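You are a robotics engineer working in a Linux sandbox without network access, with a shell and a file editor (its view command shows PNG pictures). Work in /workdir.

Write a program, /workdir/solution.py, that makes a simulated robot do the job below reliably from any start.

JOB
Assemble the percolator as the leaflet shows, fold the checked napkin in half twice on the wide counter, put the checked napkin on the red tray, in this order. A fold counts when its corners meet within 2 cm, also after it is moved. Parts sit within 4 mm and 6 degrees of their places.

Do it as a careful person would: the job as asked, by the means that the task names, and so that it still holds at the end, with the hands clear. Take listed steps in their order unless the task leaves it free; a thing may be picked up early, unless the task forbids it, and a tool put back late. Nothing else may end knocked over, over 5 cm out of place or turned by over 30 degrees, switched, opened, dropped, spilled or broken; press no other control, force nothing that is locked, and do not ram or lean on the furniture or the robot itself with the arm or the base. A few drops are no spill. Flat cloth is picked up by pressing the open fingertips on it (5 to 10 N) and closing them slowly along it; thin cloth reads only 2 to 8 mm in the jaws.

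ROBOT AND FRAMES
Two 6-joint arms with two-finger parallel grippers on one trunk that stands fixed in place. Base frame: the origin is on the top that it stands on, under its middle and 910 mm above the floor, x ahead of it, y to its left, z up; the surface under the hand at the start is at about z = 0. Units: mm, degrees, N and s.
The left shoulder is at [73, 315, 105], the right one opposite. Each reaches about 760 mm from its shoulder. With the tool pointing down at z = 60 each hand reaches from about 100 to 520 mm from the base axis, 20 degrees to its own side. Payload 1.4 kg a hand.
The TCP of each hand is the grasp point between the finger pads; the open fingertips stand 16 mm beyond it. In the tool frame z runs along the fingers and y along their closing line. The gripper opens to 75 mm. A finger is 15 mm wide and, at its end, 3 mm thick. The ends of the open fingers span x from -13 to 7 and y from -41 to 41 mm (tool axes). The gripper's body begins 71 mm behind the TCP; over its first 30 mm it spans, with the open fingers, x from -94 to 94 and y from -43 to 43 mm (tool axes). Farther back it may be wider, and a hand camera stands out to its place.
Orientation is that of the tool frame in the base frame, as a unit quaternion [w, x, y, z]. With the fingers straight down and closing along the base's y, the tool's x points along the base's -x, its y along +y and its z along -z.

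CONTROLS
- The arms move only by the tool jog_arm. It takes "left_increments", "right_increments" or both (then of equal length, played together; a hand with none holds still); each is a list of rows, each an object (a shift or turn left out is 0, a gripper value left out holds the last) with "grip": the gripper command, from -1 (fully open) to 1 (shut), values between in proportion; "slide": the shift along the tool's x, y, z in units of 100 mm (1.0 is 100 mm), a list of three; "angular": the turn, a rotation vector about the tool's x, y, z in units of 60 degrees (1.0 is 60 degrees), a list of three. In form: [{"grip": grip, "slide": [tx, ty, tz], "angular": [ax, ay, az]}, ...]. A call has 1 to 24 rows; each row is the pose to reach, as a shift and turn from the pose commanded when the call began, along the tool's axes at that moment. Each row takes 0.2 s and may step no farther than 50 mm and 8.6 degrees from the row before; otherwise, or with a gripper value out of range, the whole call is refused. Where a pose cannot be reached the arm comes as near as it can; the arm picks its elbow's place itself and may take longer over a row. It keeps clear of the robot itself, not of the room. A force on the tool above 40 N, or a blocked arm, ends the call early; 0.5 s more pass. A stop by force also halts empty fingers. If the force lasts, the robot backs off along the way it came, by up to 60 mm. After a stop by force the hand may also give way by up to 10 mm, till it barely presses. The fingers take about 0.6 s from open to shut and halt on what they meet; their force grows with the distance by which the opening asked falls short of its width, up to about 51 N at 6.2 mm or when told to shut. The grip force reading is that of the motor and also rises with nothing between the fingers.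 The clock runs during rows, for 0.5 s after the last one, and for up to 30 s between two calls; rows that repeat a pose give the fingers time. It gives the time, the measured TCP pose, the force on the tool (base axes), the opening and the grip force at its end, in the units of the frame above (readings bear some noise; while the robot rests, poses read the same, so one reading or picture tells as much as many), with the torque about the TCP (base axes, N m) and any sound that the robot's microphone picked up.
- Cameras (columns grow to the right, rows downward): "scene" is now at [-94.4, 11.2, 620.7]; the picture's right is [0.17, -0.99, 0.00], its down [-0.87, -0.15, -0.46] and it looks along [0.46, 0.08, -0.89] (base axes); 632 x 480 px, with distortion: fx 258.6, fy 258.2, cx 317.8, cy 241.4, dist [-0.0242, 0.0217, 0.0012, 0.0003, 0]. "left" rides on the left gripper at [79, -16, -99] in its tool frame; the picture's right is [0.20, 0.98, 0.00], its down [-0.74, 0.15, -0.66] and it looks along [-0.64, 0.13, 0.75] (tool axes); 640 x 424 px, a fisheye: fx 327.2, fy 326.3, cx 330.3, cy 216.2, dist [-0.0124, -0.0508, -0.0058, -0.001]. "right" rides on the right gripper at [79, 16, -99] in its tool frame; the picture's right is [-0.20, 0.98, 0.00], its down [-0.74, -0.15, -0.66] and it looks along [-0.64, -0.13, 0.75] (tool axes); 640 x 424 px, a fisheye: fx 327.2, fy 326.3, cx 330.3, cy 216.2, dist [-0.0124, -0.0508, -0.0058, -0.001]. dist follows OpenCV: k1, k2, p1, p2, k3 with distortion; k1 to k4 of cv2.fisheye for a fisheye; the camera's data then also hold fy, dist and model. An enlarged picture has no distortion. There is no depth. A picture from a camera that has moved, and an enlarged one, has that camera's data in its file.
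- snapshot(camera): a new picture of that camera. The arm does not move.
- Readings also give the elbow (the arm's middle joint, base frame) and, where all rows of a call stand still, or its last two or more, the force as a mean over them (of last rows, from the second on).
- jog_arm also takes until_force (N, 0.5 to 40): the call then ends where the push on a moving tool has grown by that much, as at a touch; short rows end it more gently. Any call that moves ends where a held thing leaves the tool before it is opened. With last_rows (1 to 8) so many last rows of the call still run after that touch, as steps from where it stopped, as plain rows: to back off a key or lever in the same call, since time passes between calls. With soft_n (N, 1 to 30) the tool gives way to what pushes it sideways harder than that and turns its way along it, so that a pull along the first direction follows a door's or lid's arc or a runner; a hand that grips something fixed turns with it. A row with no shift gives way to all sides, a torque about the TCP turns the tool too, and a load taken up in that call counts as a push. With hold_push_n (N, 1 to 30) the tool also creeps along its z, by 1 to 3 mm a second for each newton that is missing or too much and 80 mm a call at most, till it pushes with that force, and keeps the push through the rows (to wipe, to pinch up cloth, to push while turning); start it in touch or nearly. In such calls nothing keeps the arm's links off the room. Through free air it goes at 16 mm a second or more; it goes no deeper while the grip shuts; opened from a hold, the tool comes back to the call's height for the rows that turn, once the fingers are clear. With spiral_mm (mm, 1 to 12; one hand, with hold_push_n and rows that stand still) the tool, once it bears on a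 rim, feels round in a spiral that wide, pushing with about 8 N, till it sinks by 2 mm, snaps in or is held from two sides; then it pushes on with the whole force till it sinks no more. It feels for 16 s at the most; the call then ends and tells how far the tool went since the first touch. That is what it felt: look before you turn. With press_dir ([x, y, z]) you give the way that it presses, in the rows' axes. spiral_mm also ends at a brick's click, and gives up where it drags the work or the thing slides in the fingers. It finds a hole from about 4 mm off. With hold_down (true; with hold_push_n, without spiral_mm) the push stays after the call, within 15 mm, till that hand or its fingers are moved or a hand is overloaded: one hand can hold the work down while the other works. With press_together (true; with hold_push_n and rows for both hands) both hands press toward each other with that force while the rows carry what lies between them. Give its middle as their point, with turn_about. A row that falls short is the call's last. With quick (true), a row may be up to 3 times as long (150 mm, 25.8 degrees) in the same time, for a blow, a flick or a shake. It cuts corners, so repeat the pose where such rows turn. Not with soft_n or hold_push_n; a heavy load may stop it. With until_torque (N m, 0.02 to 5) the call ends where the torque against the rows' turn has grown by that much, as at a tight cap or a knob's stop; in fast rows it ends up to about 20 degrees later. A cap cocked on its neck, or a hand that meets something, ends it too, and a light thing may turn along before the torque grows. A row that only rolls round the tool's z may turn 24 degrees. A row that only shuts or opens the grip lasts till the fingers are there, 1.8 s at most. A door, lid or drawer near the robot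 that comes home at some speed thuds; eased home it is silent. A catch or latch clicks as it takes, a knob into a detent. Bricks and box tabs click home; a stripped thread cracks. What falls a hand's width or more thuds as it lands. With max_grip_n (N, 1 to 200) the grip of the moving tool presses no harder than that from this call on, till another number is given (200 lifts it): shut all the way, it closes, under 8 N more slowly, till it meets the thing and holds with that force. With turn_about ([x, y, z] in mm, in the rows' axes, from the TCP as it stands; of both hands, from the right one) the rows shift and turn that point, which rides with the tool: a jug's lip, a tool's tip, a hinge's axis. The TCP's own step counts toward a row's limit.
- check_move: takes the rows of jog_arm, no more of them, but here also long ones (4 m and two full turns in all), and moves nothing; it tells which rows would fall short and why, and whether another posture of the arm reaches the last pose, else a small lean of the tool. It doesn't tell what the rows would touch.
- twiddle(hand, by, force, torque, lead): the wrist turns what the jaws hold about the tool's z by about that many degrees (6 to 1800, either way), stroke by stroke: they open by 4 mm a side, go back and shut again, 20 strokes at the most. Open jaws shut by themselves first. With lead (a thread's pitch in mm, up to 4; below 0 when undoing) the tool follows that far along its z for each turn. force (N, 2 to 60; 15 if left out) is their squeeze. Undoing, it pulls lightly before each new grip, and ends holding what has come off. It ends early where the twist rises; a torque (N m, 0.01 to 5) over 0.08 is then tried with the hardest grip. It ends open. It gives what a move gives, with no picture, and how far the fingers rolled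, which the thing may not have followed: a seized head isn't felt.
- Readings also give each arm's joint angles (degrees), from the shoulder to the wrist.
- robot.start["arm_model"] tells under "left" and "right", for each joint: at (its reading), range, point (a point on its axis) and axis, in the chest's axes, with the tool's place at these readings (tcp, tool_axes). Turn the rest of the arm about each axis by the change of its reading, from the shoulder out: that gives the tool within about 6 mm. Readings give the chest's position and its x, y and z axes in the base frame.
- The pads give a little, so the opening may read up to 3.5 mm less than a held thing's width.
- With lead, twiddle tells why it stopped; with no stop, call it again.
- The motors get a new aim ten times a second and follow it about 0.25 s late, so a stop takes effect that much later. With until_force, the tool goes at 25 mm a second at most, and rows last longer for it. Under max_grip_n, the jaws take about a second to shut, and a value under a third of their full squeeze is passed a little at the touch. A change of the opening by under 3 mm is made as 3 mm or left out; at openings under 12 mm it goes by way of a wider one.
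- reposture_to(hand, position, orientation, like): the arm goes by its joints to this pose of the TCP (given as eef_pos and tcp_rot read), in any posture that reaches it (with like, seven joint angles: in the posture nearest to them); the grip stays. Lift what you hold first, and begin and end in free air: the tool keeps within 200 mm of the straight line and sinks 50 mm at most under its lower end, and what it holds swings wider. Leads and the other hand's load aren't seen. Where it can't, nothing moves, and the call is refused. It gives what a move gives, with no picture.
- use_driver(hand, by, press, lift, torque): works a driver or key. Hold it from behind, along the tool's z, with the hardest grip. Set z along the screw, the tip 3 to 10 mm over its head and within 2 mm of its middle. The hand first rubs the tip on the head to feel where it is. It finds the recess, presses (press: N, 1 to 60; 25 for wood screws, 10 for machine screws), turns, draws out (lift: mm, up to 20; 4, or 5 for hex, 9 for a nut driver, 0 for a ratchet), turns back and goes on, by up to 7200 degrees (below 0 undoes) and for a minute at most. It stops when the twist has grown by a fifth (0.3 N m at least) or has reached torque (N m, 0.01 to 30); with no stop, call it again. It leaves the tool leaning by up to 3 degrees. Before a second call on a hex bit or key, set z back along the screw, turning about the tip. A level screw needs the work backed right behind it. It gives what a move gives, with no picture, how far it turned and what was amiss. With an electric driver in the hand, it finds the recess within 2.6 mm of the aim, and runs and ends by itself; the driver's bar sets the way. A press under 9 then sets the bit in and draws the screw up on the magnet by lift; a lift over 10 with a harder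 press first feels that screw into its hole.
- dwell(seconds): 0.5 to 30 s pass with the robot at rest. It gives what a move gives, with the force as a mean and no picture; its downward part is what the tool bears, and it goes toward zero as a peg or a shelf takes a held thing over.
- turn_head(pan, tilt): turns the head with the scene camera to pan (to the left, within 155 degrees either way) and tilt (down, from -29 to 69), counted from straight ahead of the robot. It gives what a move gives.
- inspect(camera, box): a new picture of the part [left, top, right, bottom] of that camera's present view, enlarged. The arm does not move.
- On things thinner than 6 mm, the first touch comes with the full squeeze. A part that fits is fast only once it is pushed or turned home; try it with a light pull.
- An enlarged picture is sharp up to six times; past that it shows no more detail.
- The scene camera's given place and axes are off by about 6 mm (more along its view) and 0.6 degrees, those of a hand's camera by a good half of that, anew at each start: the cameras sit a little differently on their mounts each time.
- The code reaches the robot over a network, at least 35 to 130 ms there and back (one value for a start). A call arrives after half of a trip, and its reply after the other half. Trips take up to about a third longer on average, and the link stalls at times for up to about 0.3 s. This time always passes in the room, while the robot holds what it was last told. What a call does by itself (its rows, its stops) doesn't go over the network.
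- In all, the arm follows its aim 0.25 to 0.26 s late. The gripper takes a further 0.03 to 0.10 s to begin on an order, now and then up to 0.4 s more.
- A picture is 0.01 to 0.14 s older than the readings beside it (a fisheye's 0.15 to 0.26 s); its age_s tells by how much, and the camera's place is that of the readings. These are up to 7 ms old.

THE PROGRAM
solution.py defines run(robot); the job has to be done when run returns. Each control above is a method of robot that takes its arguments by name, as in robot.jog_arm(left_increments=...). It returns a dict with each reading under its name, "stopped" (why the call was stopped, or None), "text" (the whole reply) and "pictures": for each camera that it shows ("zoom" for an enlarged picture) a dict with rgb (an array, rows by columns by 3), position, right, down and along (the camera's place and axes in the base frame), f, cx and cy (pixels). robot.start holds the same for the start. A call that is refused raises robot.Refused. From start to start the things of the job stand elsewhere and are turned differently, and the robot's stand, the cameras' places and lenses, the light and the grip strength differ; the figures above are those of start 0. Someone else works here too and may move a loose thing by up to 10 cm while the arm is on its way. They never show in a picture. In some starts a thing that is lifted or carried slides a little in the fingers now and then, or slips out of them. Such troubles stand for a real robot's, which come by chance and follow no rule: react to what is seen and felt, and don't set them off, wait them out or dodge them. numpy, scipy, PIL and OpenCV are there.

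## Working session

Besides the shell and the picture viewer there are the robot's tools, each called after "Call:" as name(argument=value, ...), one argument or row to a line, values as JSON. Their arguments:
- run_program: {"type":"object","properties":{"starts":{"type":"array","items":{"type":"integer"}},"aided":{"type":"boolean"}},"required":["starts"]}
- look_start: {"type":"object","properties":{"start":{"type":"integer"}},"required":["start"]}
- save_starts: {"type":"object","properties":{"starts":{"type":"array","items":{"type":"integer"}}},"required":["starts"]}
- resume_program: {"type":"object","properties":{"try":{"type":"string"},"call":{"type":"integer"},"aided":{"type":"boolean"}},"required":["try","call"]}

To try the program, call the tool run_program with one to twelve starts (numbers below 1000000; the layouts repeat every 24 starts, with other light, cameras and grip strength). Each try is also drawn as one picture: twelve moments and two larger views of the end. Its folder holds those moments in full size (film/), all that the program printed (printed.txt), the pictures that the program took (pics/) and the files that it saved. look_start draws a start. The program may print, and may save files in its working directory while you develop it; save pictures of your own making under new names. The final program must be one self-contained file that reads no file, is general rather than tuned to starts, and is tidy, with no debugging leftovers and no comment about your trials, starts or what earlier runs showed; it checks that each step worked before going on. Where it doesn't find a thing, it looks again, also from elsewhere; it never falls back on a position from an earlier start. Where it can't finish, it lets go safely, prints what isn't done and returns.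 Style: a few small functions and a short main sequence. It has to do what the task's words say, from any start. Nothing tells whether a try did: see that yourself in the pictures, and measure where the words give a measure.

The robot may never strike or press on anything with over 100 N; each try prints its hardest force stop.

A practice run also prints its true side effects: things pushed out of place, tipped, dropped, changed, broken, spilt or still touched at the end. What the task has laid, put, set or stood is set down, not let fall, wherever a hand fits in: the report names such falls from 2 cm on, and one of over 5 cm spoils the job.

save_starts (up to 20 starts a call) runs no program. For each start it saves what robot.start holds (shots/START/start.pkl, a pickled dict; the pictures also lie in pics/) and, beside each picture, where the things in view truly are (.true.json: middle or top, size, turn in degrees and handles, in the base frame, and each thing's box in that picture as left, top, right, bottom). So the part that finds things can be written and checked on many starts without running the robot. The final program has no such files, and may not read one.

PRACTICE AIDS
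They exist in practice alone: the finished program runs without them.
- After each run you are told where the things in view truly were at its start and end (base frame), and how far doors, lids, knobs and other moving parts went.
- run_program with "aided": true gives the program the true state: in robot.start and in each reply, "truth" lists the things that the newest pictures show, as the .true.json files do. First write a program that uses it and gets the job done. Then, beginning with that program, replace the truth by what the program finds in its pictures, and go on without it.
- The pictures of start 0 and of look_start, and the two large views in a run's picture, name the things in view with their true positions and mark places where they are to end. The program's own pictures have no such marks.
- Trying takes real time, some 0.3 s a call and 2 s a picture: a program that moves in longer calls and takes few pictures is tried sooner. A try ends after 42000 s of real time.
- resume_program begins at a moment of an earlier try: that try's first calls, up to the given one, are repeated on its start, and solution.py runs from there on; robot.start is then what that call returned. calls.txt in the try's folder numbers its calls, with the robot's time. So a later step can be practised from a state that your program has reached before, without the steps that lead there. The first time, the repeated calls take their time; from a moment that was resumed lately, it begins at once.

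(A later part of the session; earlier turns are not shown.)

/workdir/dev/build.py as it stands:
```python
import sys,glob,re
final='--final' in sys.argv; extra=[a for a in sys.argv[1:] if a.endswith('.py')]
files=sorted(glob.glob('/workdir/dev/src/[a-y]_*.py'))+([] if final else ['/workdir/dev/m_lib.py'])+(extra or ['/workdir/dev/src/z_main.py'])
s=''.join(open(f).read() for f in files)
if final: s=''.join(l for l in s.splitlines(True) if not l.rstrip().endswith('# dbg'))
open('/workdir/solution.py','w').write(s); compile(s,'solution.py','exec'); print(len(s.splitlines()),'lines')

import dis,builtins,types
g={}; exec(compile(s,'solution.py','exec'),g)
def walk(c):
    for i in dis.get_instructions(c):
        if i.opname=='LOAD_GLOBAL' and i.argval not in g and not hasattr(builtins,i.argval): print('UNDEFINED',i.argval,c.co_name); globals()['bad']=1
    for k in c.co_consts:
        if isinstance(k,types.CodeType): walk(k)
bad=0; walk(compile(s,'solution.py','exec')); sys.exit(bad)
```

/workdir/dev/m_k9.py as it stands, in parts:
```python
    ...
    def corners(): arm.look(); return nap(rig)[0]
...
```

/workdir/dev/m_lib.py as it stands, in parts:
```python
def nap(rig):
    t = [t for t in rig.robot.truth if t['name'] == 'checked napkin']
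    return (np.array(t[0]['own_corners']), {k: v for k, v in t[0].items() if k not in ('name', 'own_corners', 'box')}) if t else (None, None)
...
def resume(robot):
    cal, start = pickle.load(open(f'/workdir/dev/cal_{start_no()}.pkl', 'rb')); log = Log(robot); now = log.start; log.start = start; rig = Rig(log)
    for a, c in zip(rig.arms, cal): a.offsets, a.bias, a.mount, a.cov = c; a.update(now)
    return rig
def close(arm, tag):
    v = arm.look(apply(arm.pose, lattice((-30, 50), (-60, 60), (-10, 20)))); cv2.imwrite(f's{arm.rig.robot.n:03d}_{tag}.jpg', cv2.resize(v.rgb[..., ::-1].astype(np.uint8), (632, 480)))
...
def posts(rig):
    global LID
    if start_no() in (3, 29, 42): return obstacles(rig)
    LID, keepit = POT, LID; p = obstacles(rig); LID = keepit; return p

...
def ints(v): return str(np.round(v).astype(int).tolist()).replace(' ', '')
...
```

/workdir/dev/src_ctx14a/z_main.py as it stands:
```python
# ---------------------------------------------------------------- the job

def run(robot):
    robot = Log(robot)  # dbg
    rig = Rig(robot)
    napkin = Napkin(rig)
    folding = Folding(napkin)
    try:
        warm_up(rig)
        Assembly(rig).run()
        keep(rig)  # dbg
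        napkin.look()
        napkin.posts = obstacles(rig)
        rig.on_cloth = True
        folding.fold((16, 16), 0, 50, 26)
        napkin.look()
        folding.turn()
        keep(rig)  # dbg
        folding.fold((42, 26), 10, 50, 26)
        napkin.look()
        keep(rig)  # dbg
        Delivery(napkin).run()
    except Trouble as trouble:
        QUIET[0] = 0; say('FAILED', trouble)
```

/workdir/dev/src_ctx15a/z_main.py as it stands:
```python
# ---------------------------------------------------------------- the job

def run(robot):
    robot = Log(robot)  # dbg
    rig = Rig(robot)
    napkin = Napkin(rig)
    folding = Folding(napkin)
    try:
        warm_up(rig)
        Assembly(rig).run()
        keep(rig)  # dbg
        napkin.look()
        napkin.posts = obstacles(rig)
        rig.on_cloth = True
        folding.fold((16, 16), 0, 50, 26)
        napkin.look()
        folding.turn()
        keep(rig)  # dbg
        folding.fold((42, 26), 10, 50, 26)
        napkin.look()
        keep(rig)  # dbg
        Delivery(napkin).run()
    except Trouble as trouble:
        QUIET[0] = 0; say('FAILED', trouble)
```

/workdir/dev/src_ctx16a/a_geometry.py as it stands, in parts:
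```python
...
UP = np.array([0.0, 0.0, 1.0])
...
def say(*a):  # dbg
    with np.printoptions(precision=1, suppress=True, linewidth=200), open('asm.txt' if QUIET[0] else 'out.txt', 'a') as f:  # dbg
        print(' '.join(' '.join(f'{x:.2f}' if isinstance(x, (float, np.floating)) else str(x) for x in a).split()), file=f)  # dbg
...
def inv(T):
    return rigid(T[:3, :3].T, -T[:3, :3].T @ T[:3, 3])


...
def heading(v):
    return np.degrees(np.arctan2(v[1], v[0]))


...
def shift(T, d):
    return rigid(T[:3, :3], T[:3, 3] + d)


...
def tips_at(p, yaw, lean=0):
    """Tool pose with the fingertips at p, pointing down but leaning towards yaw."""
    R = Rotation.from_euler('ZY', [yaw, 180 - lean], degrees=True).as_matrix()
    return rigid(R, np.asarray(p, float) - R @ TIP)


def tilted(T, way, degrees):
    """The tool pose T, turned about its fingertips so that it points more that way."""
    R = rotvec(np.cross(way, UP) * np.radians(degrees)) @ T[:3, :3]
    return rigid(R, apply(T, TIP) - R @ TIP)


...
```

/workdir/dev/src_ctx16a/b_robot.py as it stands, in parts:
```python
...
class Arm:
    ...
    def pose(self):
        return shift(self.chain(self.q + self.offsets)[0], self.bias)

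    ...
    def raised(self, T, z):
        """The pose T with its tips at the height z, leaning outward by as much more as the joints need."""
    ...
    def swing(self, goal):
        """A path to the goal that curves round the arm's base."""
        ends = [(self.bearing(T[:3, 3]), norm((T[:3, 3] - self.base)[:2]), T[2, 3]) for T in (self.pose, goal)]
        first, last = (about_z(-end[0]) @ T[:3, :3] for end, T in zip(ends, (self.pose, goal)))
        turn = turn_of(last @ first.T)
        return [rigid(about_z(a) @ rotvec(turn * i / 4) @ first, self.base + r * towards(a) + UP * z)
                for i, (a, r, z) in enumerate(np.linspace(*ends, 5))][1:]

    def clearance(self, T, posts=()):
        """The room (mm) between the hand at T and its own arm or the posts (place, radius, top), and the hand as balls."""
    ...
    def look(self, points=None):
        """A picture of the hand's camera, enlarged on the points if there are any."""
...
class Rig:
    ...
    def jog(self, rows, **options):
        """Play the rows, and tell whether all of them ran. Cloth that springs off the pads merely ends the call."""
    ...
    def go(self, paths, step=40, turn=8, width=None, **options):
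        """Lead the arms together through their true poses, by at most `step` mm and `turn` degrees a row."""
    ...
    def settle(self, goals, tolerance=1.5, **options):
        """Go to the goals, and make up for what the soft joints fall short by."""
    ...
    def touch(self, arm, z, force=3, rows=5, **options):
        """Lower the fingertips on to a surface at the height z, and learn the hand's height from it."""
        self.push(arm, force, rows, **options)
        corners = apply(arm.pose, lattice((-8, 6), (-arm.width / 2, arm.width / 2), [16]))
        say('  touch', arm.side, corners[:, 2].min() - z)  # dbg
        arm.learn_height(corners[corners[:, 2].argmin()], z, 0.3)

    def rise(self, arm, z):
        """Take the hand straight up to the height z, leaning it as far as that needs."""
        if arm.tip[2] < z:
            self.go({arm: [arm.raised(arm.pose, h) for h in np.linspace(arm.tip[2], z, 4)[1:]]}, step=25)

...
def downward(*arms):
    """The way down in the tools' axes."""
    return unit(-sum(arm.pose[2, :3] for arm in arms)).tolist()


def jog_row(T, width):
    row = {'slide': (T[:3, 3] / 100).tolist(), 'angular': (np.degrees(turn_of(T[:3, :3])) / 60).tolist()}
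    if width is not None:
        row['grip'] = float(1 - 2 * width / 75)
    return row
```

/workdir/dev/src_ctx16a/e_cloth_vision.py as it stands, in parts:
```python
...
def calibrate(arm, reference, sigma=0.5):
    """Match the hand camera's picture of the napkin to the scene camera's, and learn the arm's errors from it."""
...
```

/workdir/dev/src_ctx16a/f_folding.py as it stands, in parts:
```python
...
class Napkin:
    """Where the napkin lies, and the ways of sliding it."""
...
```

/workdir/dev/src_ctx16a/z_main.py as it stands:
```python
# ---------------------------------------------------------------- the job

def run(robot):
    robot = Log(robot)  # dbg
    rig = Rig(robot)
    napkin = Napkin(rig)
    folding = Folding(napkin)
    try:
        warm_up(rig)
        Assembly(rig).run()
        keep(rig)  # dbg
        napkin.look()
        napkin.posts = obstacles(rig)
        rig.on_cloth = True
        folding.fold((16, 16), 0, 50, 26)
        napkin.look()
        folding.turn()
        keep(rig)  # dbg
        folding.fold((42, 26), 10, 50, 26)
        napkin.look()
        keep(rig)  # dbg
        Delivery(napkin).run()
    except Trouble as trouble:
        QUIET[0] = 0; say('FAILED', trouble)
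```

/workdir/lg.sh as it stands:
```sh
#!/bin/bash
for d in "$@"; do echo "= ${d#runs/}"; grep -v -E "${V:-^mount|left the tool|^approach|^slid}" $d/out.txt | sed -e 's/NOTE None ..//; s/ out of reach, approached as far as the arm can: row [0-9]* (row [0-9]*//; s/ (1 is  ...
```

```bash
cd /workdir; sed -n '/def second_fold/,$p' dev/src_ctx14a/f_folding.py; sed -n 1,16p dev/src_ctx14a/f_folding.py
```

```text
    def second_fold(self):
        """Turn the doubled napkin lengthwise, take its far corners, draw it out a little, and lay them on the near ones."""
        rig, napkin, arms = self.rig, self.napkin, self.rig.arms[::-1]
        hands = {arm: [slanted(arm, [160, arm.sign * 75, 0], towards(0), *AT_CORNER[arm.side])] for arm in arms}
        napkin.arrange((175, 88), 5, hands, lattice((280, 295, 310), range(-260, -110, 10), (0, 8, 16, 24)),
                       lambda place: norm((place - self.landing() - [20, 25, 0]) * [0.3, 0.05, 0.4]))
        keep(rig)  # dbg
        grips = {arm: Corner(napkin, arm, corner).take() for arm, corner in zip(arms, napkin.corners[2:])}
        rel(napkin, 'held', rig.right.tip); keep(rig, 'held', napkin.corners, napkin.C, napkin.posts, FIRST)  # dbg
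        forward, stances = napkin.forward, dict.fromkeys(arms, (30, 0, 0))
        rig.go(self.route(grips, forward, stances, [(0, 60, 20), (25, 105, 30), (60, 150, 40)]), step=12)
        end = napkin.middle - forward * 20
        rim = silhouette(layers(rig.scene(end[0] + np.array([-110, 110]), end[1] + np.array([-160, 160])), plane(end - 170, end + 170, 1, 1)))
        ways = {arm: unit(np.cross(UP, forward) * arm.sign - 1.5 * forward) for arm in arms}
        lying = {arm: outermost(rim, ways[arm]) for arm in arms}
        say('D', *[round((a.tip - lying[a]) @ forward) for a in arms], 'L', *norm(napkin.corners[2:] - napkin.corners[1::-1]).round().astype(int), 'off', *[round((FIRST[a.side] - c) @ forward) for a, c in zip(arms, napkin.corners[2:])], 'z', *[round(a.tip[2]) for a in arms])  # dbg
        for steps, trust in (([(120, 145, 30), (90, 120, 30)], 30), ([(65, 105, 30)], 15), ([(45, 95, 30)], 12), ([(22, 67, 40)], 8), ([(5, 34, 40), (0, 15, 40)], 0)):
            across = unit(lying[rig.left] - lying[rig.right])
            forward = np.cross(across, UP)
            ends = {arm: lying[arm] + LAID[arm.side] @ np.array([forward, -across * arm.sign]) + UP * 8 * (arm is rig.left and not trust) for arm in arms}
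            paths = self.route(ends, forward, stances, steps)
            rig.go(paths, step=12)
            log = []  # dbg
            for arm in arms * (trust > 0):
                with suppress(Trouble):
                    was = lying[arm]  # dbg
                    lying[arm] = corner_seen(arm, lying[arm], ways[arm], trust)
                    log.append((lying[arm] - was)[:2].round())  # dbg
            if log: LOG.append(f'{heading(forward):.0f}' + str(np.array(log, int).tolist()).replace(' ', '')); hand(rig.left, 't')  # dbg
        rig.settle({arm: path[-1] for arm, path in paths.items()}, 2.5)
        say('lay', *LOG); lengths(napkin, lying, forward); hand(rig.right, 'g'); hand(rig.left, 'g'); rel(napkin, 'down', rig.right.tip)  # dbg
        self.let_go(forward, stances)


class Corner:
    """A far corner of the doubled napkin, and the hand that takes it."""

    def __init__(self, napkin, arm, place):
        self.rig, self.napkin, self.arm, self.place = napkin.rig, napkin, arm, place
        self.lean, self.tilt, self.swing = AT_CORNER[arm.side]
        self.out = about_z(self.swing) @ napkin.forward

    def pose(self, distance, z):
        """The hand's pose at the height z, with the open outer finger that far beyond the corner."""
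        p = self.place + self.out * (distance - BITE / 2)
        return self.arm.raised(slanted(self.arm, p, self.napkin.forward, self.lean, self.tilt, self.swing), z)

    @property
    def slope(self):
        """The tilt that the hand really has; it nears zero as the inner finger comes down on the cloth."""
        closing = self.arm.pose[:3, 1]
        return np.degrees(np.arcsin(closing[2] * np.sign(closing @ self.out)))

    def approach(self):
        """Set the outer finger on the counter just beyond the corner, and the inner one on the cloth."""
        rig, arm = self.rig, self.arm
        rig.go({arm: self.pose(15, 45)}, width=BITE)
        self.place = corner_seen(arm, self.place, self.out, 40)
        rig.settle({arm: self.pose(15, 18)}, 3, step=15)
        rig.touch(arm, 0, 4, 8)
        self.place = corner_seen(arm, self.place, self.out, 40)
        FIRST.setdefault(arm.side, self.place)  # dbg
        rig.go({arm: shift(arm.pose, UP * 25)}, step=10)
        rig.settle({arm: self.pose(5, 8)}, step=10)
        rig.push(arm, PRESS + 1, 6, hold_down=True)

    def drag(self, distances, widths):
        arm = self.arm
        rows = [jog_row(inv(arm.pose) @ shift(arm.pose, -self.out * d), width) for d, width in zip(distances, widths)]
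        self.rig.jog({arm: rows}, hold_push_n=PRESS + 1, press_dir=downward(arm), hold_down=True)

    def scrape(self):
        """Sweep the corner into the jaws. The soft wrist, bent by the drag, keeps the outer finger under both layers."""
        arm, start = self.arm, self.arm.tip
        tilt = lambda: round(self.slope); self.log = [round((start - self.place) @ self.out + BITE / 2)]  # dbg
        for _ in range(10):
            if (start - arm.tip) @ self.out < (3 if self.slope > -3.7 else 14):
                self.drag((3, 6, 9), [None] * 3)
        self.log += [tilt(), round((start - arm.tip) @ self.out)]  # dbg
        self.drag(np.arange(1, 7) * 1.5, BITE - np.arange(1, 7) * 4)
        self.log += [tilt(), round((start - arm.tip) @ self.out)]; close(arm, 'b')  # dbg
        self.rig.jaws(arm, 0, 0)

    def is_held(self):
        """Lift the corner and look whether a layer has stayed behind."""
        rig, arm = self.rig, self.arm
        rig.go({arm: shift(arm.pose, UP * 35 + self.out * 20)}, step=10)
        rig.go({arm: self.pose(-35, 50)}, step=10)
        rim = silhouette(layers(arm.look(), plane(self.place - 90, self.place + 90, 1, 1)))
        cleared = (self.place - outermost(rim, self.out)) @ self.out
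        say('scrape', self.log, arm.width, round(cleared), str(apply(inv(arm.pose), nap(rig)[0][[0, 3]]).round().astype(int).tolist()).replace(' ', '') if arm is rig.right and rig.robot.truth else ''); close(arm, 'c')  # dbg
        return arm.width > 0.5 and cleared > (27 if arm is rig.left else 32)

    def take(self):
        """Get hold of the corner with all its layers, lean the hand out of the other's way, and tell where it is."""
        rig, arm, home = self.rig, self.arm, self.place
        rig.go({arm: arm.swing(self.pose(15, 220))}, width=BITE)
        rig.go({arm: self.pose(15, 120)})
        calibrate(arm, self.napkin.seen, 2)
        for _ in range(4):
            self.approach()
            self.scrape()
            if self.is_held():
                self.place, self.lean, self.tilt, self.swing = home, 30, 0, self.swing / 2
                rig.go({arm: self.pose(-9, 20)}, step=10)
                return self.place - self.out * 28
            rig.go({arm: self.pose(-11, 8)}, step=8)
            rig.go({arm: self.pose(15, 45)}, step=8, width=BITE)
            self.tilt += 1
        raise Trouble('the fingers do not catch the corner')


# ---------------------------------------------------------------- handling the napkin

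PRESS, OPENING = 9, 60  # the force of the fingertips on the cloth, and the opening that a pinch begins with
LEVEL = -1  # the tilt at which both fingers bear about alike once they press
LANDING = 275  # x of the fingertips when they have laid a fold down
ON_CLOTH = lattice(range(-30, 46, 5), [LEVEL], [0])
IN_AIR = lattice(range(-30, 51, 5), range(-10, 61, 10), [0])
AT_CORNER = {'left': (25, -7.5, 40), 'right': (0, -7.5, -35)}
BITE = 38  # the opening with which a corner is scraped up
LAID = {'left': (28, 13), 'right': (28, 13)}  # how far the fingertips stop short of the lying corner, and inside it
SIDE = 343  # of the open napkin


def slanted(arm, p, forward, lean, tilt, swing):
    """The pose with the tips at p that closes along `forward` turned by the swing, tilts that way and leans inward."""
    yaw = heading(forward) + swing
-28 was barely on the bottom layer -> try left inset 42
```

```bash
cd /workdir; cat lg2.sh; cat dev/m_k30.py dev/m_k28.py; for d in runs/10[0-9]_* runs/11*_* runs/12*_*; do l=$(grep -a '^look' $d/out.txt | grep -a '\],\[.*\],\[.*\],\[' | head -1); [ -n "$l" ] && echo "$(basename $d) $l"; done | cut -c1-170
```

```text
#!/bin/bash
V='^mount|left the tool|^approach|^touch|^lane|^slid|gaps z|^level|^pinch|^cal'"$X" ./lg.sh "$@" | sed -E 's/\.([] ])/\1/g; s/\[ /[/g'
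def run(robot):
    rig = resume(robot); napkin = Napkin(rig); napkin.look(); napkin.posts = posts(rig); rig.on_cloth = True; arm = rig.left
    f = napkin.forward; l = np.cross(UP, f)
    def st(tag): close(arm, 'k'); C = nap(rig)[0]; say(tag, ints((C - C[1]) @ np.c_[f, l]), ints(C[1, :2]), arm.width, round(nap(rig)[1]['top_z']))
    for travel in (20, 28, 36):
        p = napkin.edge(napkin.edge(napkin.middle, -f) + f * 30, l) + l * (6 - 30)
        napkin.approach(arm, p, [heading(f)], [np.eye(4)], 60); rig.level([arm], PRESS); st('down')
        rig.jog({arm: [jog_row(inv(arm.pose) @ shift(arm.pose, l * d / 2), 60 - d) for d in (*range(4, travel + 1, 4), travel)]}, hold_push_n=PRESS, press_dir=downward(arm)); st('shut')
        rig.go({arm: shift(arm.pose, UP * 45)}, step=10); rig.rise(arm, 200); napkin.look()
def run(robot):
    rig = resume(robot); napkin = Napkin(rig); napkin.corners, napkin.C, napkin.posts, first = pickle.load(open(f'/workdir/dev/held_{start_no()}.pkl', 'rb')); FIRST.update(first)
    rig.on_cloth = True; F = Folding(napkin)
    def pic(tag): m = napkin.middle; cv2.imwrite(f's999_{tag}.jpg', cv2.resize(rig.scene(m[0] + np.array([-130, 130]), m[1] + np.array([-150, 150])).rgb[..., ::-1].astype(np.uint8), (632, 480)))
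    try: F.turn_over(); napkin.look(); pic('z')
    except Trouble as t: say('FAILED', t)
100_start101 look [ 369. -174.] 2 [172. 170.] gaps 11 15 14 5 4 2 [[5,-7],[1,0],[-4,3],[-2,4]] z 28 # 170
100_start113 look [ 332. -130.] 15 [176. 167.] gaps 24 15 5 9 30 20 [[-8,3],[14,-7],[6,-3],[-12,6]] z 21 # 159
100_start90 look [ 350. -222.] -7 [180. 167.] gaps 18 25 4 8 18 25 [[8,1],[-5,-3],[-13,-1],[10,3]] z 27 # 170
103_start1 look [ 351. -214.] 8 [164. 165.] gaps 16 7 10 9 18 12 [[-6,-2],[10,0],[1,0],[-4,1]] z 37 # 223
103_start113 look [ 315. -167.] 7 [174. 173.] gaps 16 8 9 7 22 15 [[-3,3],[10,-4],[4,-1],[-11,2]] z 23 # 213
103_start14 look [ 347. -241.] 5 [172. 169.] gaps 19 10 6 10 23 14 [[-4,4],[10,-8],[1,-4],[-7,8]] z 26 # 266
103_start2 look [ 310. -263.] 13 [182. 166.] gaps 35 28 14 8 45 38 [[-12,7],[22,-2],[14,-3],[-24,-2]] z 27 # 229
103_start23 look [ 339. -218.] 25 [137. 191.] gaps 42 48 31 12 12 21 [[9,-29],[-6,11],[2,19],[-5,-1]] z 31 # 280
103_start7 look [ 320. -146.] 14 [144. 165.] gaps 33 31 17 6 40 40 [[-3,15],[1,-17],[-5,-16],[7,18]] z 35 # 307
105_start2 look [ 349. -169.] 25 [182. 166.] gaps 33 31 4 9 36 33 [[5,14],[0,-18],[-8,-14],[3,18]] z 28 # 80
106_start7 look [ 336. -150.] 26 [145. 164.] gaps 67 71 29 5 42 45 [[41,7],[-24,-9],[-29,-6],[13,8]] z 26 # 80
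108_start113 look [ 343. -196.] -18 [153. 166.] gaps 28 25 11 7 29 23 [[7,-13],[1,15],[-4,10],[-5,-13]] z 38 # 58
112_start113 look [ 316. -161.] 11 [150. 174.] gaps 89 97 33 10 62 69 [[53,11],[-32,-15],[-41,-12],[20,17]] z 26 # 84
114_start113 look [ 317. -138.] 20 [178. 175.] gaps 32 28 143 5 165 164 [[-25,-11],[-23,-42],[-27,-38],[75,91]] z 23 # 87
116_start113 look [ 332. -164.] 12 [153. 170.] gaps 143 146 68 12 80 85 [[78,39],[-47,-25],[-43,-36],[12,23]] z 41 # 90
117_start113 look [337. -78.] 19 [162. 184.] gaps 38 36 19 3 56 54 [[-7,10],[13,-19],[10,-18],[-16,26]] z 25 # 84
118_start113 look [324. -82.] 32 [188. 174.] gaps 110 114 6 7 110 115 [[53,16],[-50,-21],[-56,-17],[52,22]] z 47 # 84
119_start113 look [ 317. -137.] 5 [161. 174.] gaps 41 46 152 9 190 192 [[-2,-21],[-34,-45],[-43,-41],[79,107]] z 34 # 95
120_start113 look [ 335. -107.] 10 [153. 190.] gaps 45 37 15 10 58 51 [[-10,14],[15,-24],[5,-20],[-10,29]] z 31 # 83
121_start113 look [339. -68.] 6 [189. 169.] gaps 76 64 15 12 76 64 [[-35,9],[37,-17],[25,-14],[-27,22]] z 25 # 62
122_start113 look [ 320. -109.] 7 [166. 173.] gaps 4 3 19 4 19 21 [[2,-4],[0,-5],[4,-5],[-6,13]] z 24 # 85
123_start1 look [ 321. -155.] 16 [169. 167.] gaps 28 26 38 5 58 55 [[2,3],[11,-18],[7,-16],[-19,31]] z 29 # 116
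125_start113 look [ 320. -109.] 7 [166. 173.] gaps 4 3 19 4 19 21 [[2,-4],[0,-5],[4,-5],[-6,13]] z 24 # 1
```

```bash
cd /workdir; cat > dev/m_k31.py <<'EOF'
def run(robot):
    rig = resume(robot); napkin = Napkin(rig); napkin.look(); napkin.posts = posts(rig); rig.on_cloth = True; arm = rig.right
    f = napkin.forward; l = np.cross(UP, f); C0 = napkin.C[1]
    def st(tag): close(arm, 'k'); C = nap(rig)[0]; say(tag, ints((C - C0) @ np.c_[f, l, UP]), round(nap(rig)[1]['top_z']))
    for way, along, travel in ((f, l, 45), (l, f, 20)):
        edge = napkin.edge(napkin.corners[1] + along * 22 + way * 40, -way) - along * 10
        poses = [tilted(tips_at(edge + way * 10, heading(way) + s, lean), way, t) for s in (-90, 90) for lean in (0, -15, 15, -30, 30) for t in (12,)]
        rooms = [min(arm.clearance(shift(T, UP * z), napkin.posts)[0] for z in (4, 30)) for T in poses]
        T = poses[np.argmax(np.minimum(rooms, 15) - [60 * T[2, 2] for T in poses])]; say('rooms', ints(rooms))
        if max(rooms) < -10: continue
        rig.go({arm: arm.swing(arm.raised(T, 210))}, width=40); rig.go({arm: arm.raised(T, 110)}); calibrate(arm, napkin.seen, 3)
        rig.go({arm: arm.raised(T, 55)}, step=25); rig.settle({arm: shift(T, UP * 16)}, 2, step=25); rig.touch(arm, 0, 3, 8, hold_down=True)
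        t0 = arm.tip; st('down')
        for _ in range(10):
            if (arm.tip - t0) @ way > travel + 10: break
            rig.jog({arm: [jog_row(inv(arm.pose) @ shift(arm.pose, way * d), None) for d in (4, 8, 12, 16, 20)]}, hold_push_n=3, press_dir=downward(arm), hold_down=True)
            st(f'{(arm.tip - t0) @ way:.0f} {np.degrees(np.arcsin(abs(arm.pose[2, 1]))):.0f}')
        rig.go({arm: shift(arm.pose, UP * 45 - way * 10)}, step=10); rig.rise(arm, 200); napkin.look()
EOF
python3 dev/build.py dev/m_k31.py; ls -la dev/cal_2.pkl dev/cal_113.pkl; cat tags.py
```

```text
1596 lines
-rw-r--r-- 1 agent agent 2547594 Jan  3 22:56 dev/cal_113.pkl
-rw-r--r-- 1 agent agent 2547549 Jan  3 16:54 dev/cal_2.pkl
import cv2,numpy as np,sys,glob
# tags.py "a b c:0 c:1" size dirs
tags=sys.argv[1].split(); S=int(sys.argv[2]); rows=[]
def g(im): return (255*(im/max(np.percentile(im,99),1)).clip(0,1)**.75).astype(np.uint8)
for d in sys.argv[3:]:
    ims=[]
    for t in tags:
        t,_,i=t.partition(':')
        try: im=cv2.imread(sorted(glob.glob(f'{d}/s*_{t}.jpg'))[int(i or -1)])
        except: im=np.zeros((480,632,3),np.uint8)
        im=im[60:400,130:498] if t=='look' else im[60:440,110:522] if im.shape[0]==480 else im[:,90:550]
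        ims.append(cv2.resize(g(im),(S,S*12//13),interpolation=cv2.INTER_AREA))
    r=np.hstack(ims); cv2.putText(r,d[5:],(2,14),0,.5,(0,255,255),1)
    n=-(-len(tags)*S//1950); k=-(-len(tags)//n); r=np.hstack([r,np.zeros((r.shape[0],(k*n-len(tags))*S,3),np.uint8)]); rows+=np.split(r,n,1)
cv2.imwrite('pics/m.png',np.vstack(rows))
```

Call:
resume_program(
  try="103_start2",
  call=229,
  aided=true,
)

```text
start 2: the program ran to its end; ended at 355 s after 39 calls; force stops 0; side effects: none; picture: runs/126_start2/film.png
truly, at the start (base frame, mm): percolator middle [431.0, 58.0, 58.0], turned 157.0 degrees; pump stem middle [255.0, 235.0, 56.0], turned 179.0 degrees; coil spring middle [320.0, 289.0, 12.0], turned 179.0 degrees; coffee strainer middle [381.0, 226.0, 22.0], turned 179.0 degrees; spreader disc middle [383.0, 358.0, 10.0], turned 179.0 degrees; percolator lid middle [259.0, 353.0, 24.0], turned 179.0 degrees; checked napkin middle [412.0, -269.0, 0.0], its own corners [[240.0, -87.0, 1.0], [234.0, -430.0, 1.0], [575.0, -442.0, 1.0], [582.0, -100.0, 1.0]], 100% lying open; wide counter top [400.0, 20.0, 0.0], turned -90.0 degrees; red tray top [316.0, 294.0, 4.0], turned 179.0 degrees; red tray middle [316.0, 294.0, 6.0], turned 179.0 degrees; microwave door middle [481.0, -543.0, 144.0], turned to 0.0 degrees (shut 0.0, open 100.0); microwave time dial middle [236.0, -518.0, 149.0], turned to 0.0 degrees (shut 0.0, open 330.0); microwave stop button middle [258.0, -527.0, 47.0], slid to -0.0 (shut 0.0, open 2.0); microwave start button middle [214.0, -527.0, 47.0], slid to -0.0 (shut 0.0, open 2.0); percolator leaflet middle [741.0, 104.0, 133.0], turned -89.0 degrees; splint basket middle [630.0, 630.0, 43.0], turned -180.0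 degrees
truly, at the end (base frame, mm): percolator middle [431.0, 58.0, 58.0], turned 157.0 degrees; pump stem middle [255.0, 235.0, 56.0], turned 179.0 degrees; coil spring middle [320.0, 289.0, 12.0], turned 179.0 degrees; coffee strainer middle [381.0, 226.0, 22.0], turned 179.0 degrees; spreader disc middle [383.0, 358.0, 10.0], turned 179.0 degrees; percolator lid middle [259.0, 353.0, 24.0], turned 179.0 degrees; checked napkin middle [319.0, -245.0, 4.0], its own corners [[286.0, -345.0, 3.0], [303.0, -342.0, 1.0], [297.0, -345.0, 1.0], [263.0, -355.0, 4.0]], 29% lying open; wide counter top [400.0, 20.0, 0.0], turned -90.0 degrees; red tray top [316.0, 294.0, 4.0], turned 179.0 degrees; microwave time dial middle [236.0, -518.0, 149.0], turned to 0.0 degrees (shut 0.0, open 330.0); red tray middle [316.0, 294.0, 6.0], turned 179.0 degrees; microwave door middle [481.0, -543.0, 144.0], turned to 0.0 degrees (shut 0.0, open 100.0); microwave stop button middle [258.0, -527.0, 47.0], slid to -0.0 (shut 0.0, open 2.0); microwave start button middle [214.0, -527.0, 47.0], slid to -0.0 (shut 0.0, open 2.0); glass dish middle [425.0, -728.0, 296.0], turned 180.0 degrees
truly, parts that move: microwave door turns from 0 (shut) to 100 (open) degrees: 0 at the start, 0 to 0 on the way, 0 at the end; microwave time dial turns from 0 (shut) to 330 (open) degrees: 0 at the start, 0 to 0 on the way, 0 at the end; microwave stop button slides from 0 (shut) to 2 (open) mm: -0 at the start, -0 to -0 on the way, -0 at the end; microwave start button slides from 0 (shut) to 2 (open) mm: -0 at the start, -0 to -0 on the way, -0 at the end; microwave turntable turns from 0 (shut) to 90 (open) degrees: 0 at the start, 0 to 0 on the way, 0 at the end; toaster cancel button slides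 from 0 (shut) to 2 (open) mm: -0 at the start, -0 to -0 on the way, -0 at the end; toaster browning dial turns from 0 (shut) to 250 (open) degrees: 100 at the start, 100 to 100 on the way, 100 at the end
```

```bash
cd /workdir; cat runs/126*/out.txt; python3 tags.py "look:0 k:0 k:1 k:2 k:3 look:1 k:-3 k:-1 look:2" 380 runs/126*
```

```text
look [ 310. -263.] 13 [182. 166.] gaps 35 28 14 8 45 38 [[-12,7],[22,-2],[14,-3],[-24,-2]] z 27 # 1
rooms [43,-6,58,-42,42,27,41,-111,39,-129]
touch right 3.03
down [[-34,8,1],[0,0,0],[-8,-1,1],[-45,-1,0]] 27
2 8 [[-34,8,1],[0,0,0],[-8,-1,1],[-45,-1,0]] 27
11 5 [[-27,6,1],[1,0,0],[-7,-2,0],[-44,-1,0]] 27
37 7 [[2,0,15],[5,0,0],[-1,-2,1],[-20,-2,0]] 28
56 7 [[21,-5,15],[23,-4,0],[18,-5,1],[0,-5,0]] 28
look [ 327. -259.] 26 [180. 164.] gaps 14 8 28 6 42 35 [[2,0],[15,1],[9,-1],[-26,0]] z 28 # 22
rooms [65,55,49,23,35,-119,-111,-126,-103,-131]
touch right -1.01
down [[19,-10,3],[33,-6,0],[27,-8,1],[-8,-16,2]] 28
2 8 [[19,-10,3],[33,-6,0],[27,-8,1],[-8,-16,1]] 28
16 7 [[19,-8,5],[33,-6,0],[27,-7,1],[-7,-8,2]] 28
37 7 [[20,13,5],[33,-5,0],[27,-6,0],[-5,14,4]] 28
look [ 326. -252.] 22 [179. 164.] gaps 17 11 25 7 42 36 [[-1,2],[16,-2],[10,-2],[-26,1]] z 28 # 39
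```

View /workdir/pics/m.png

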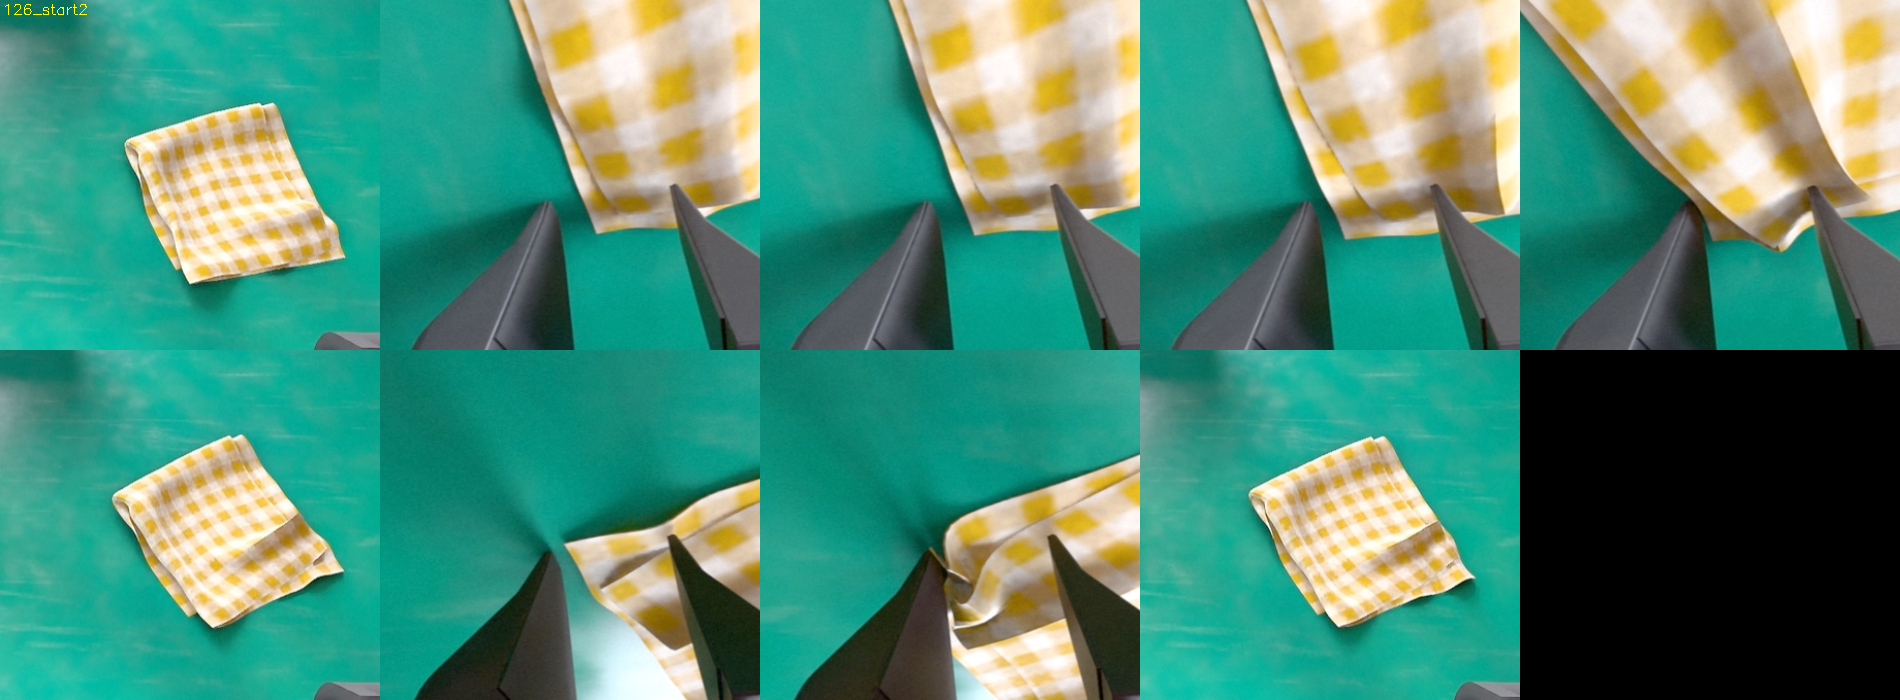

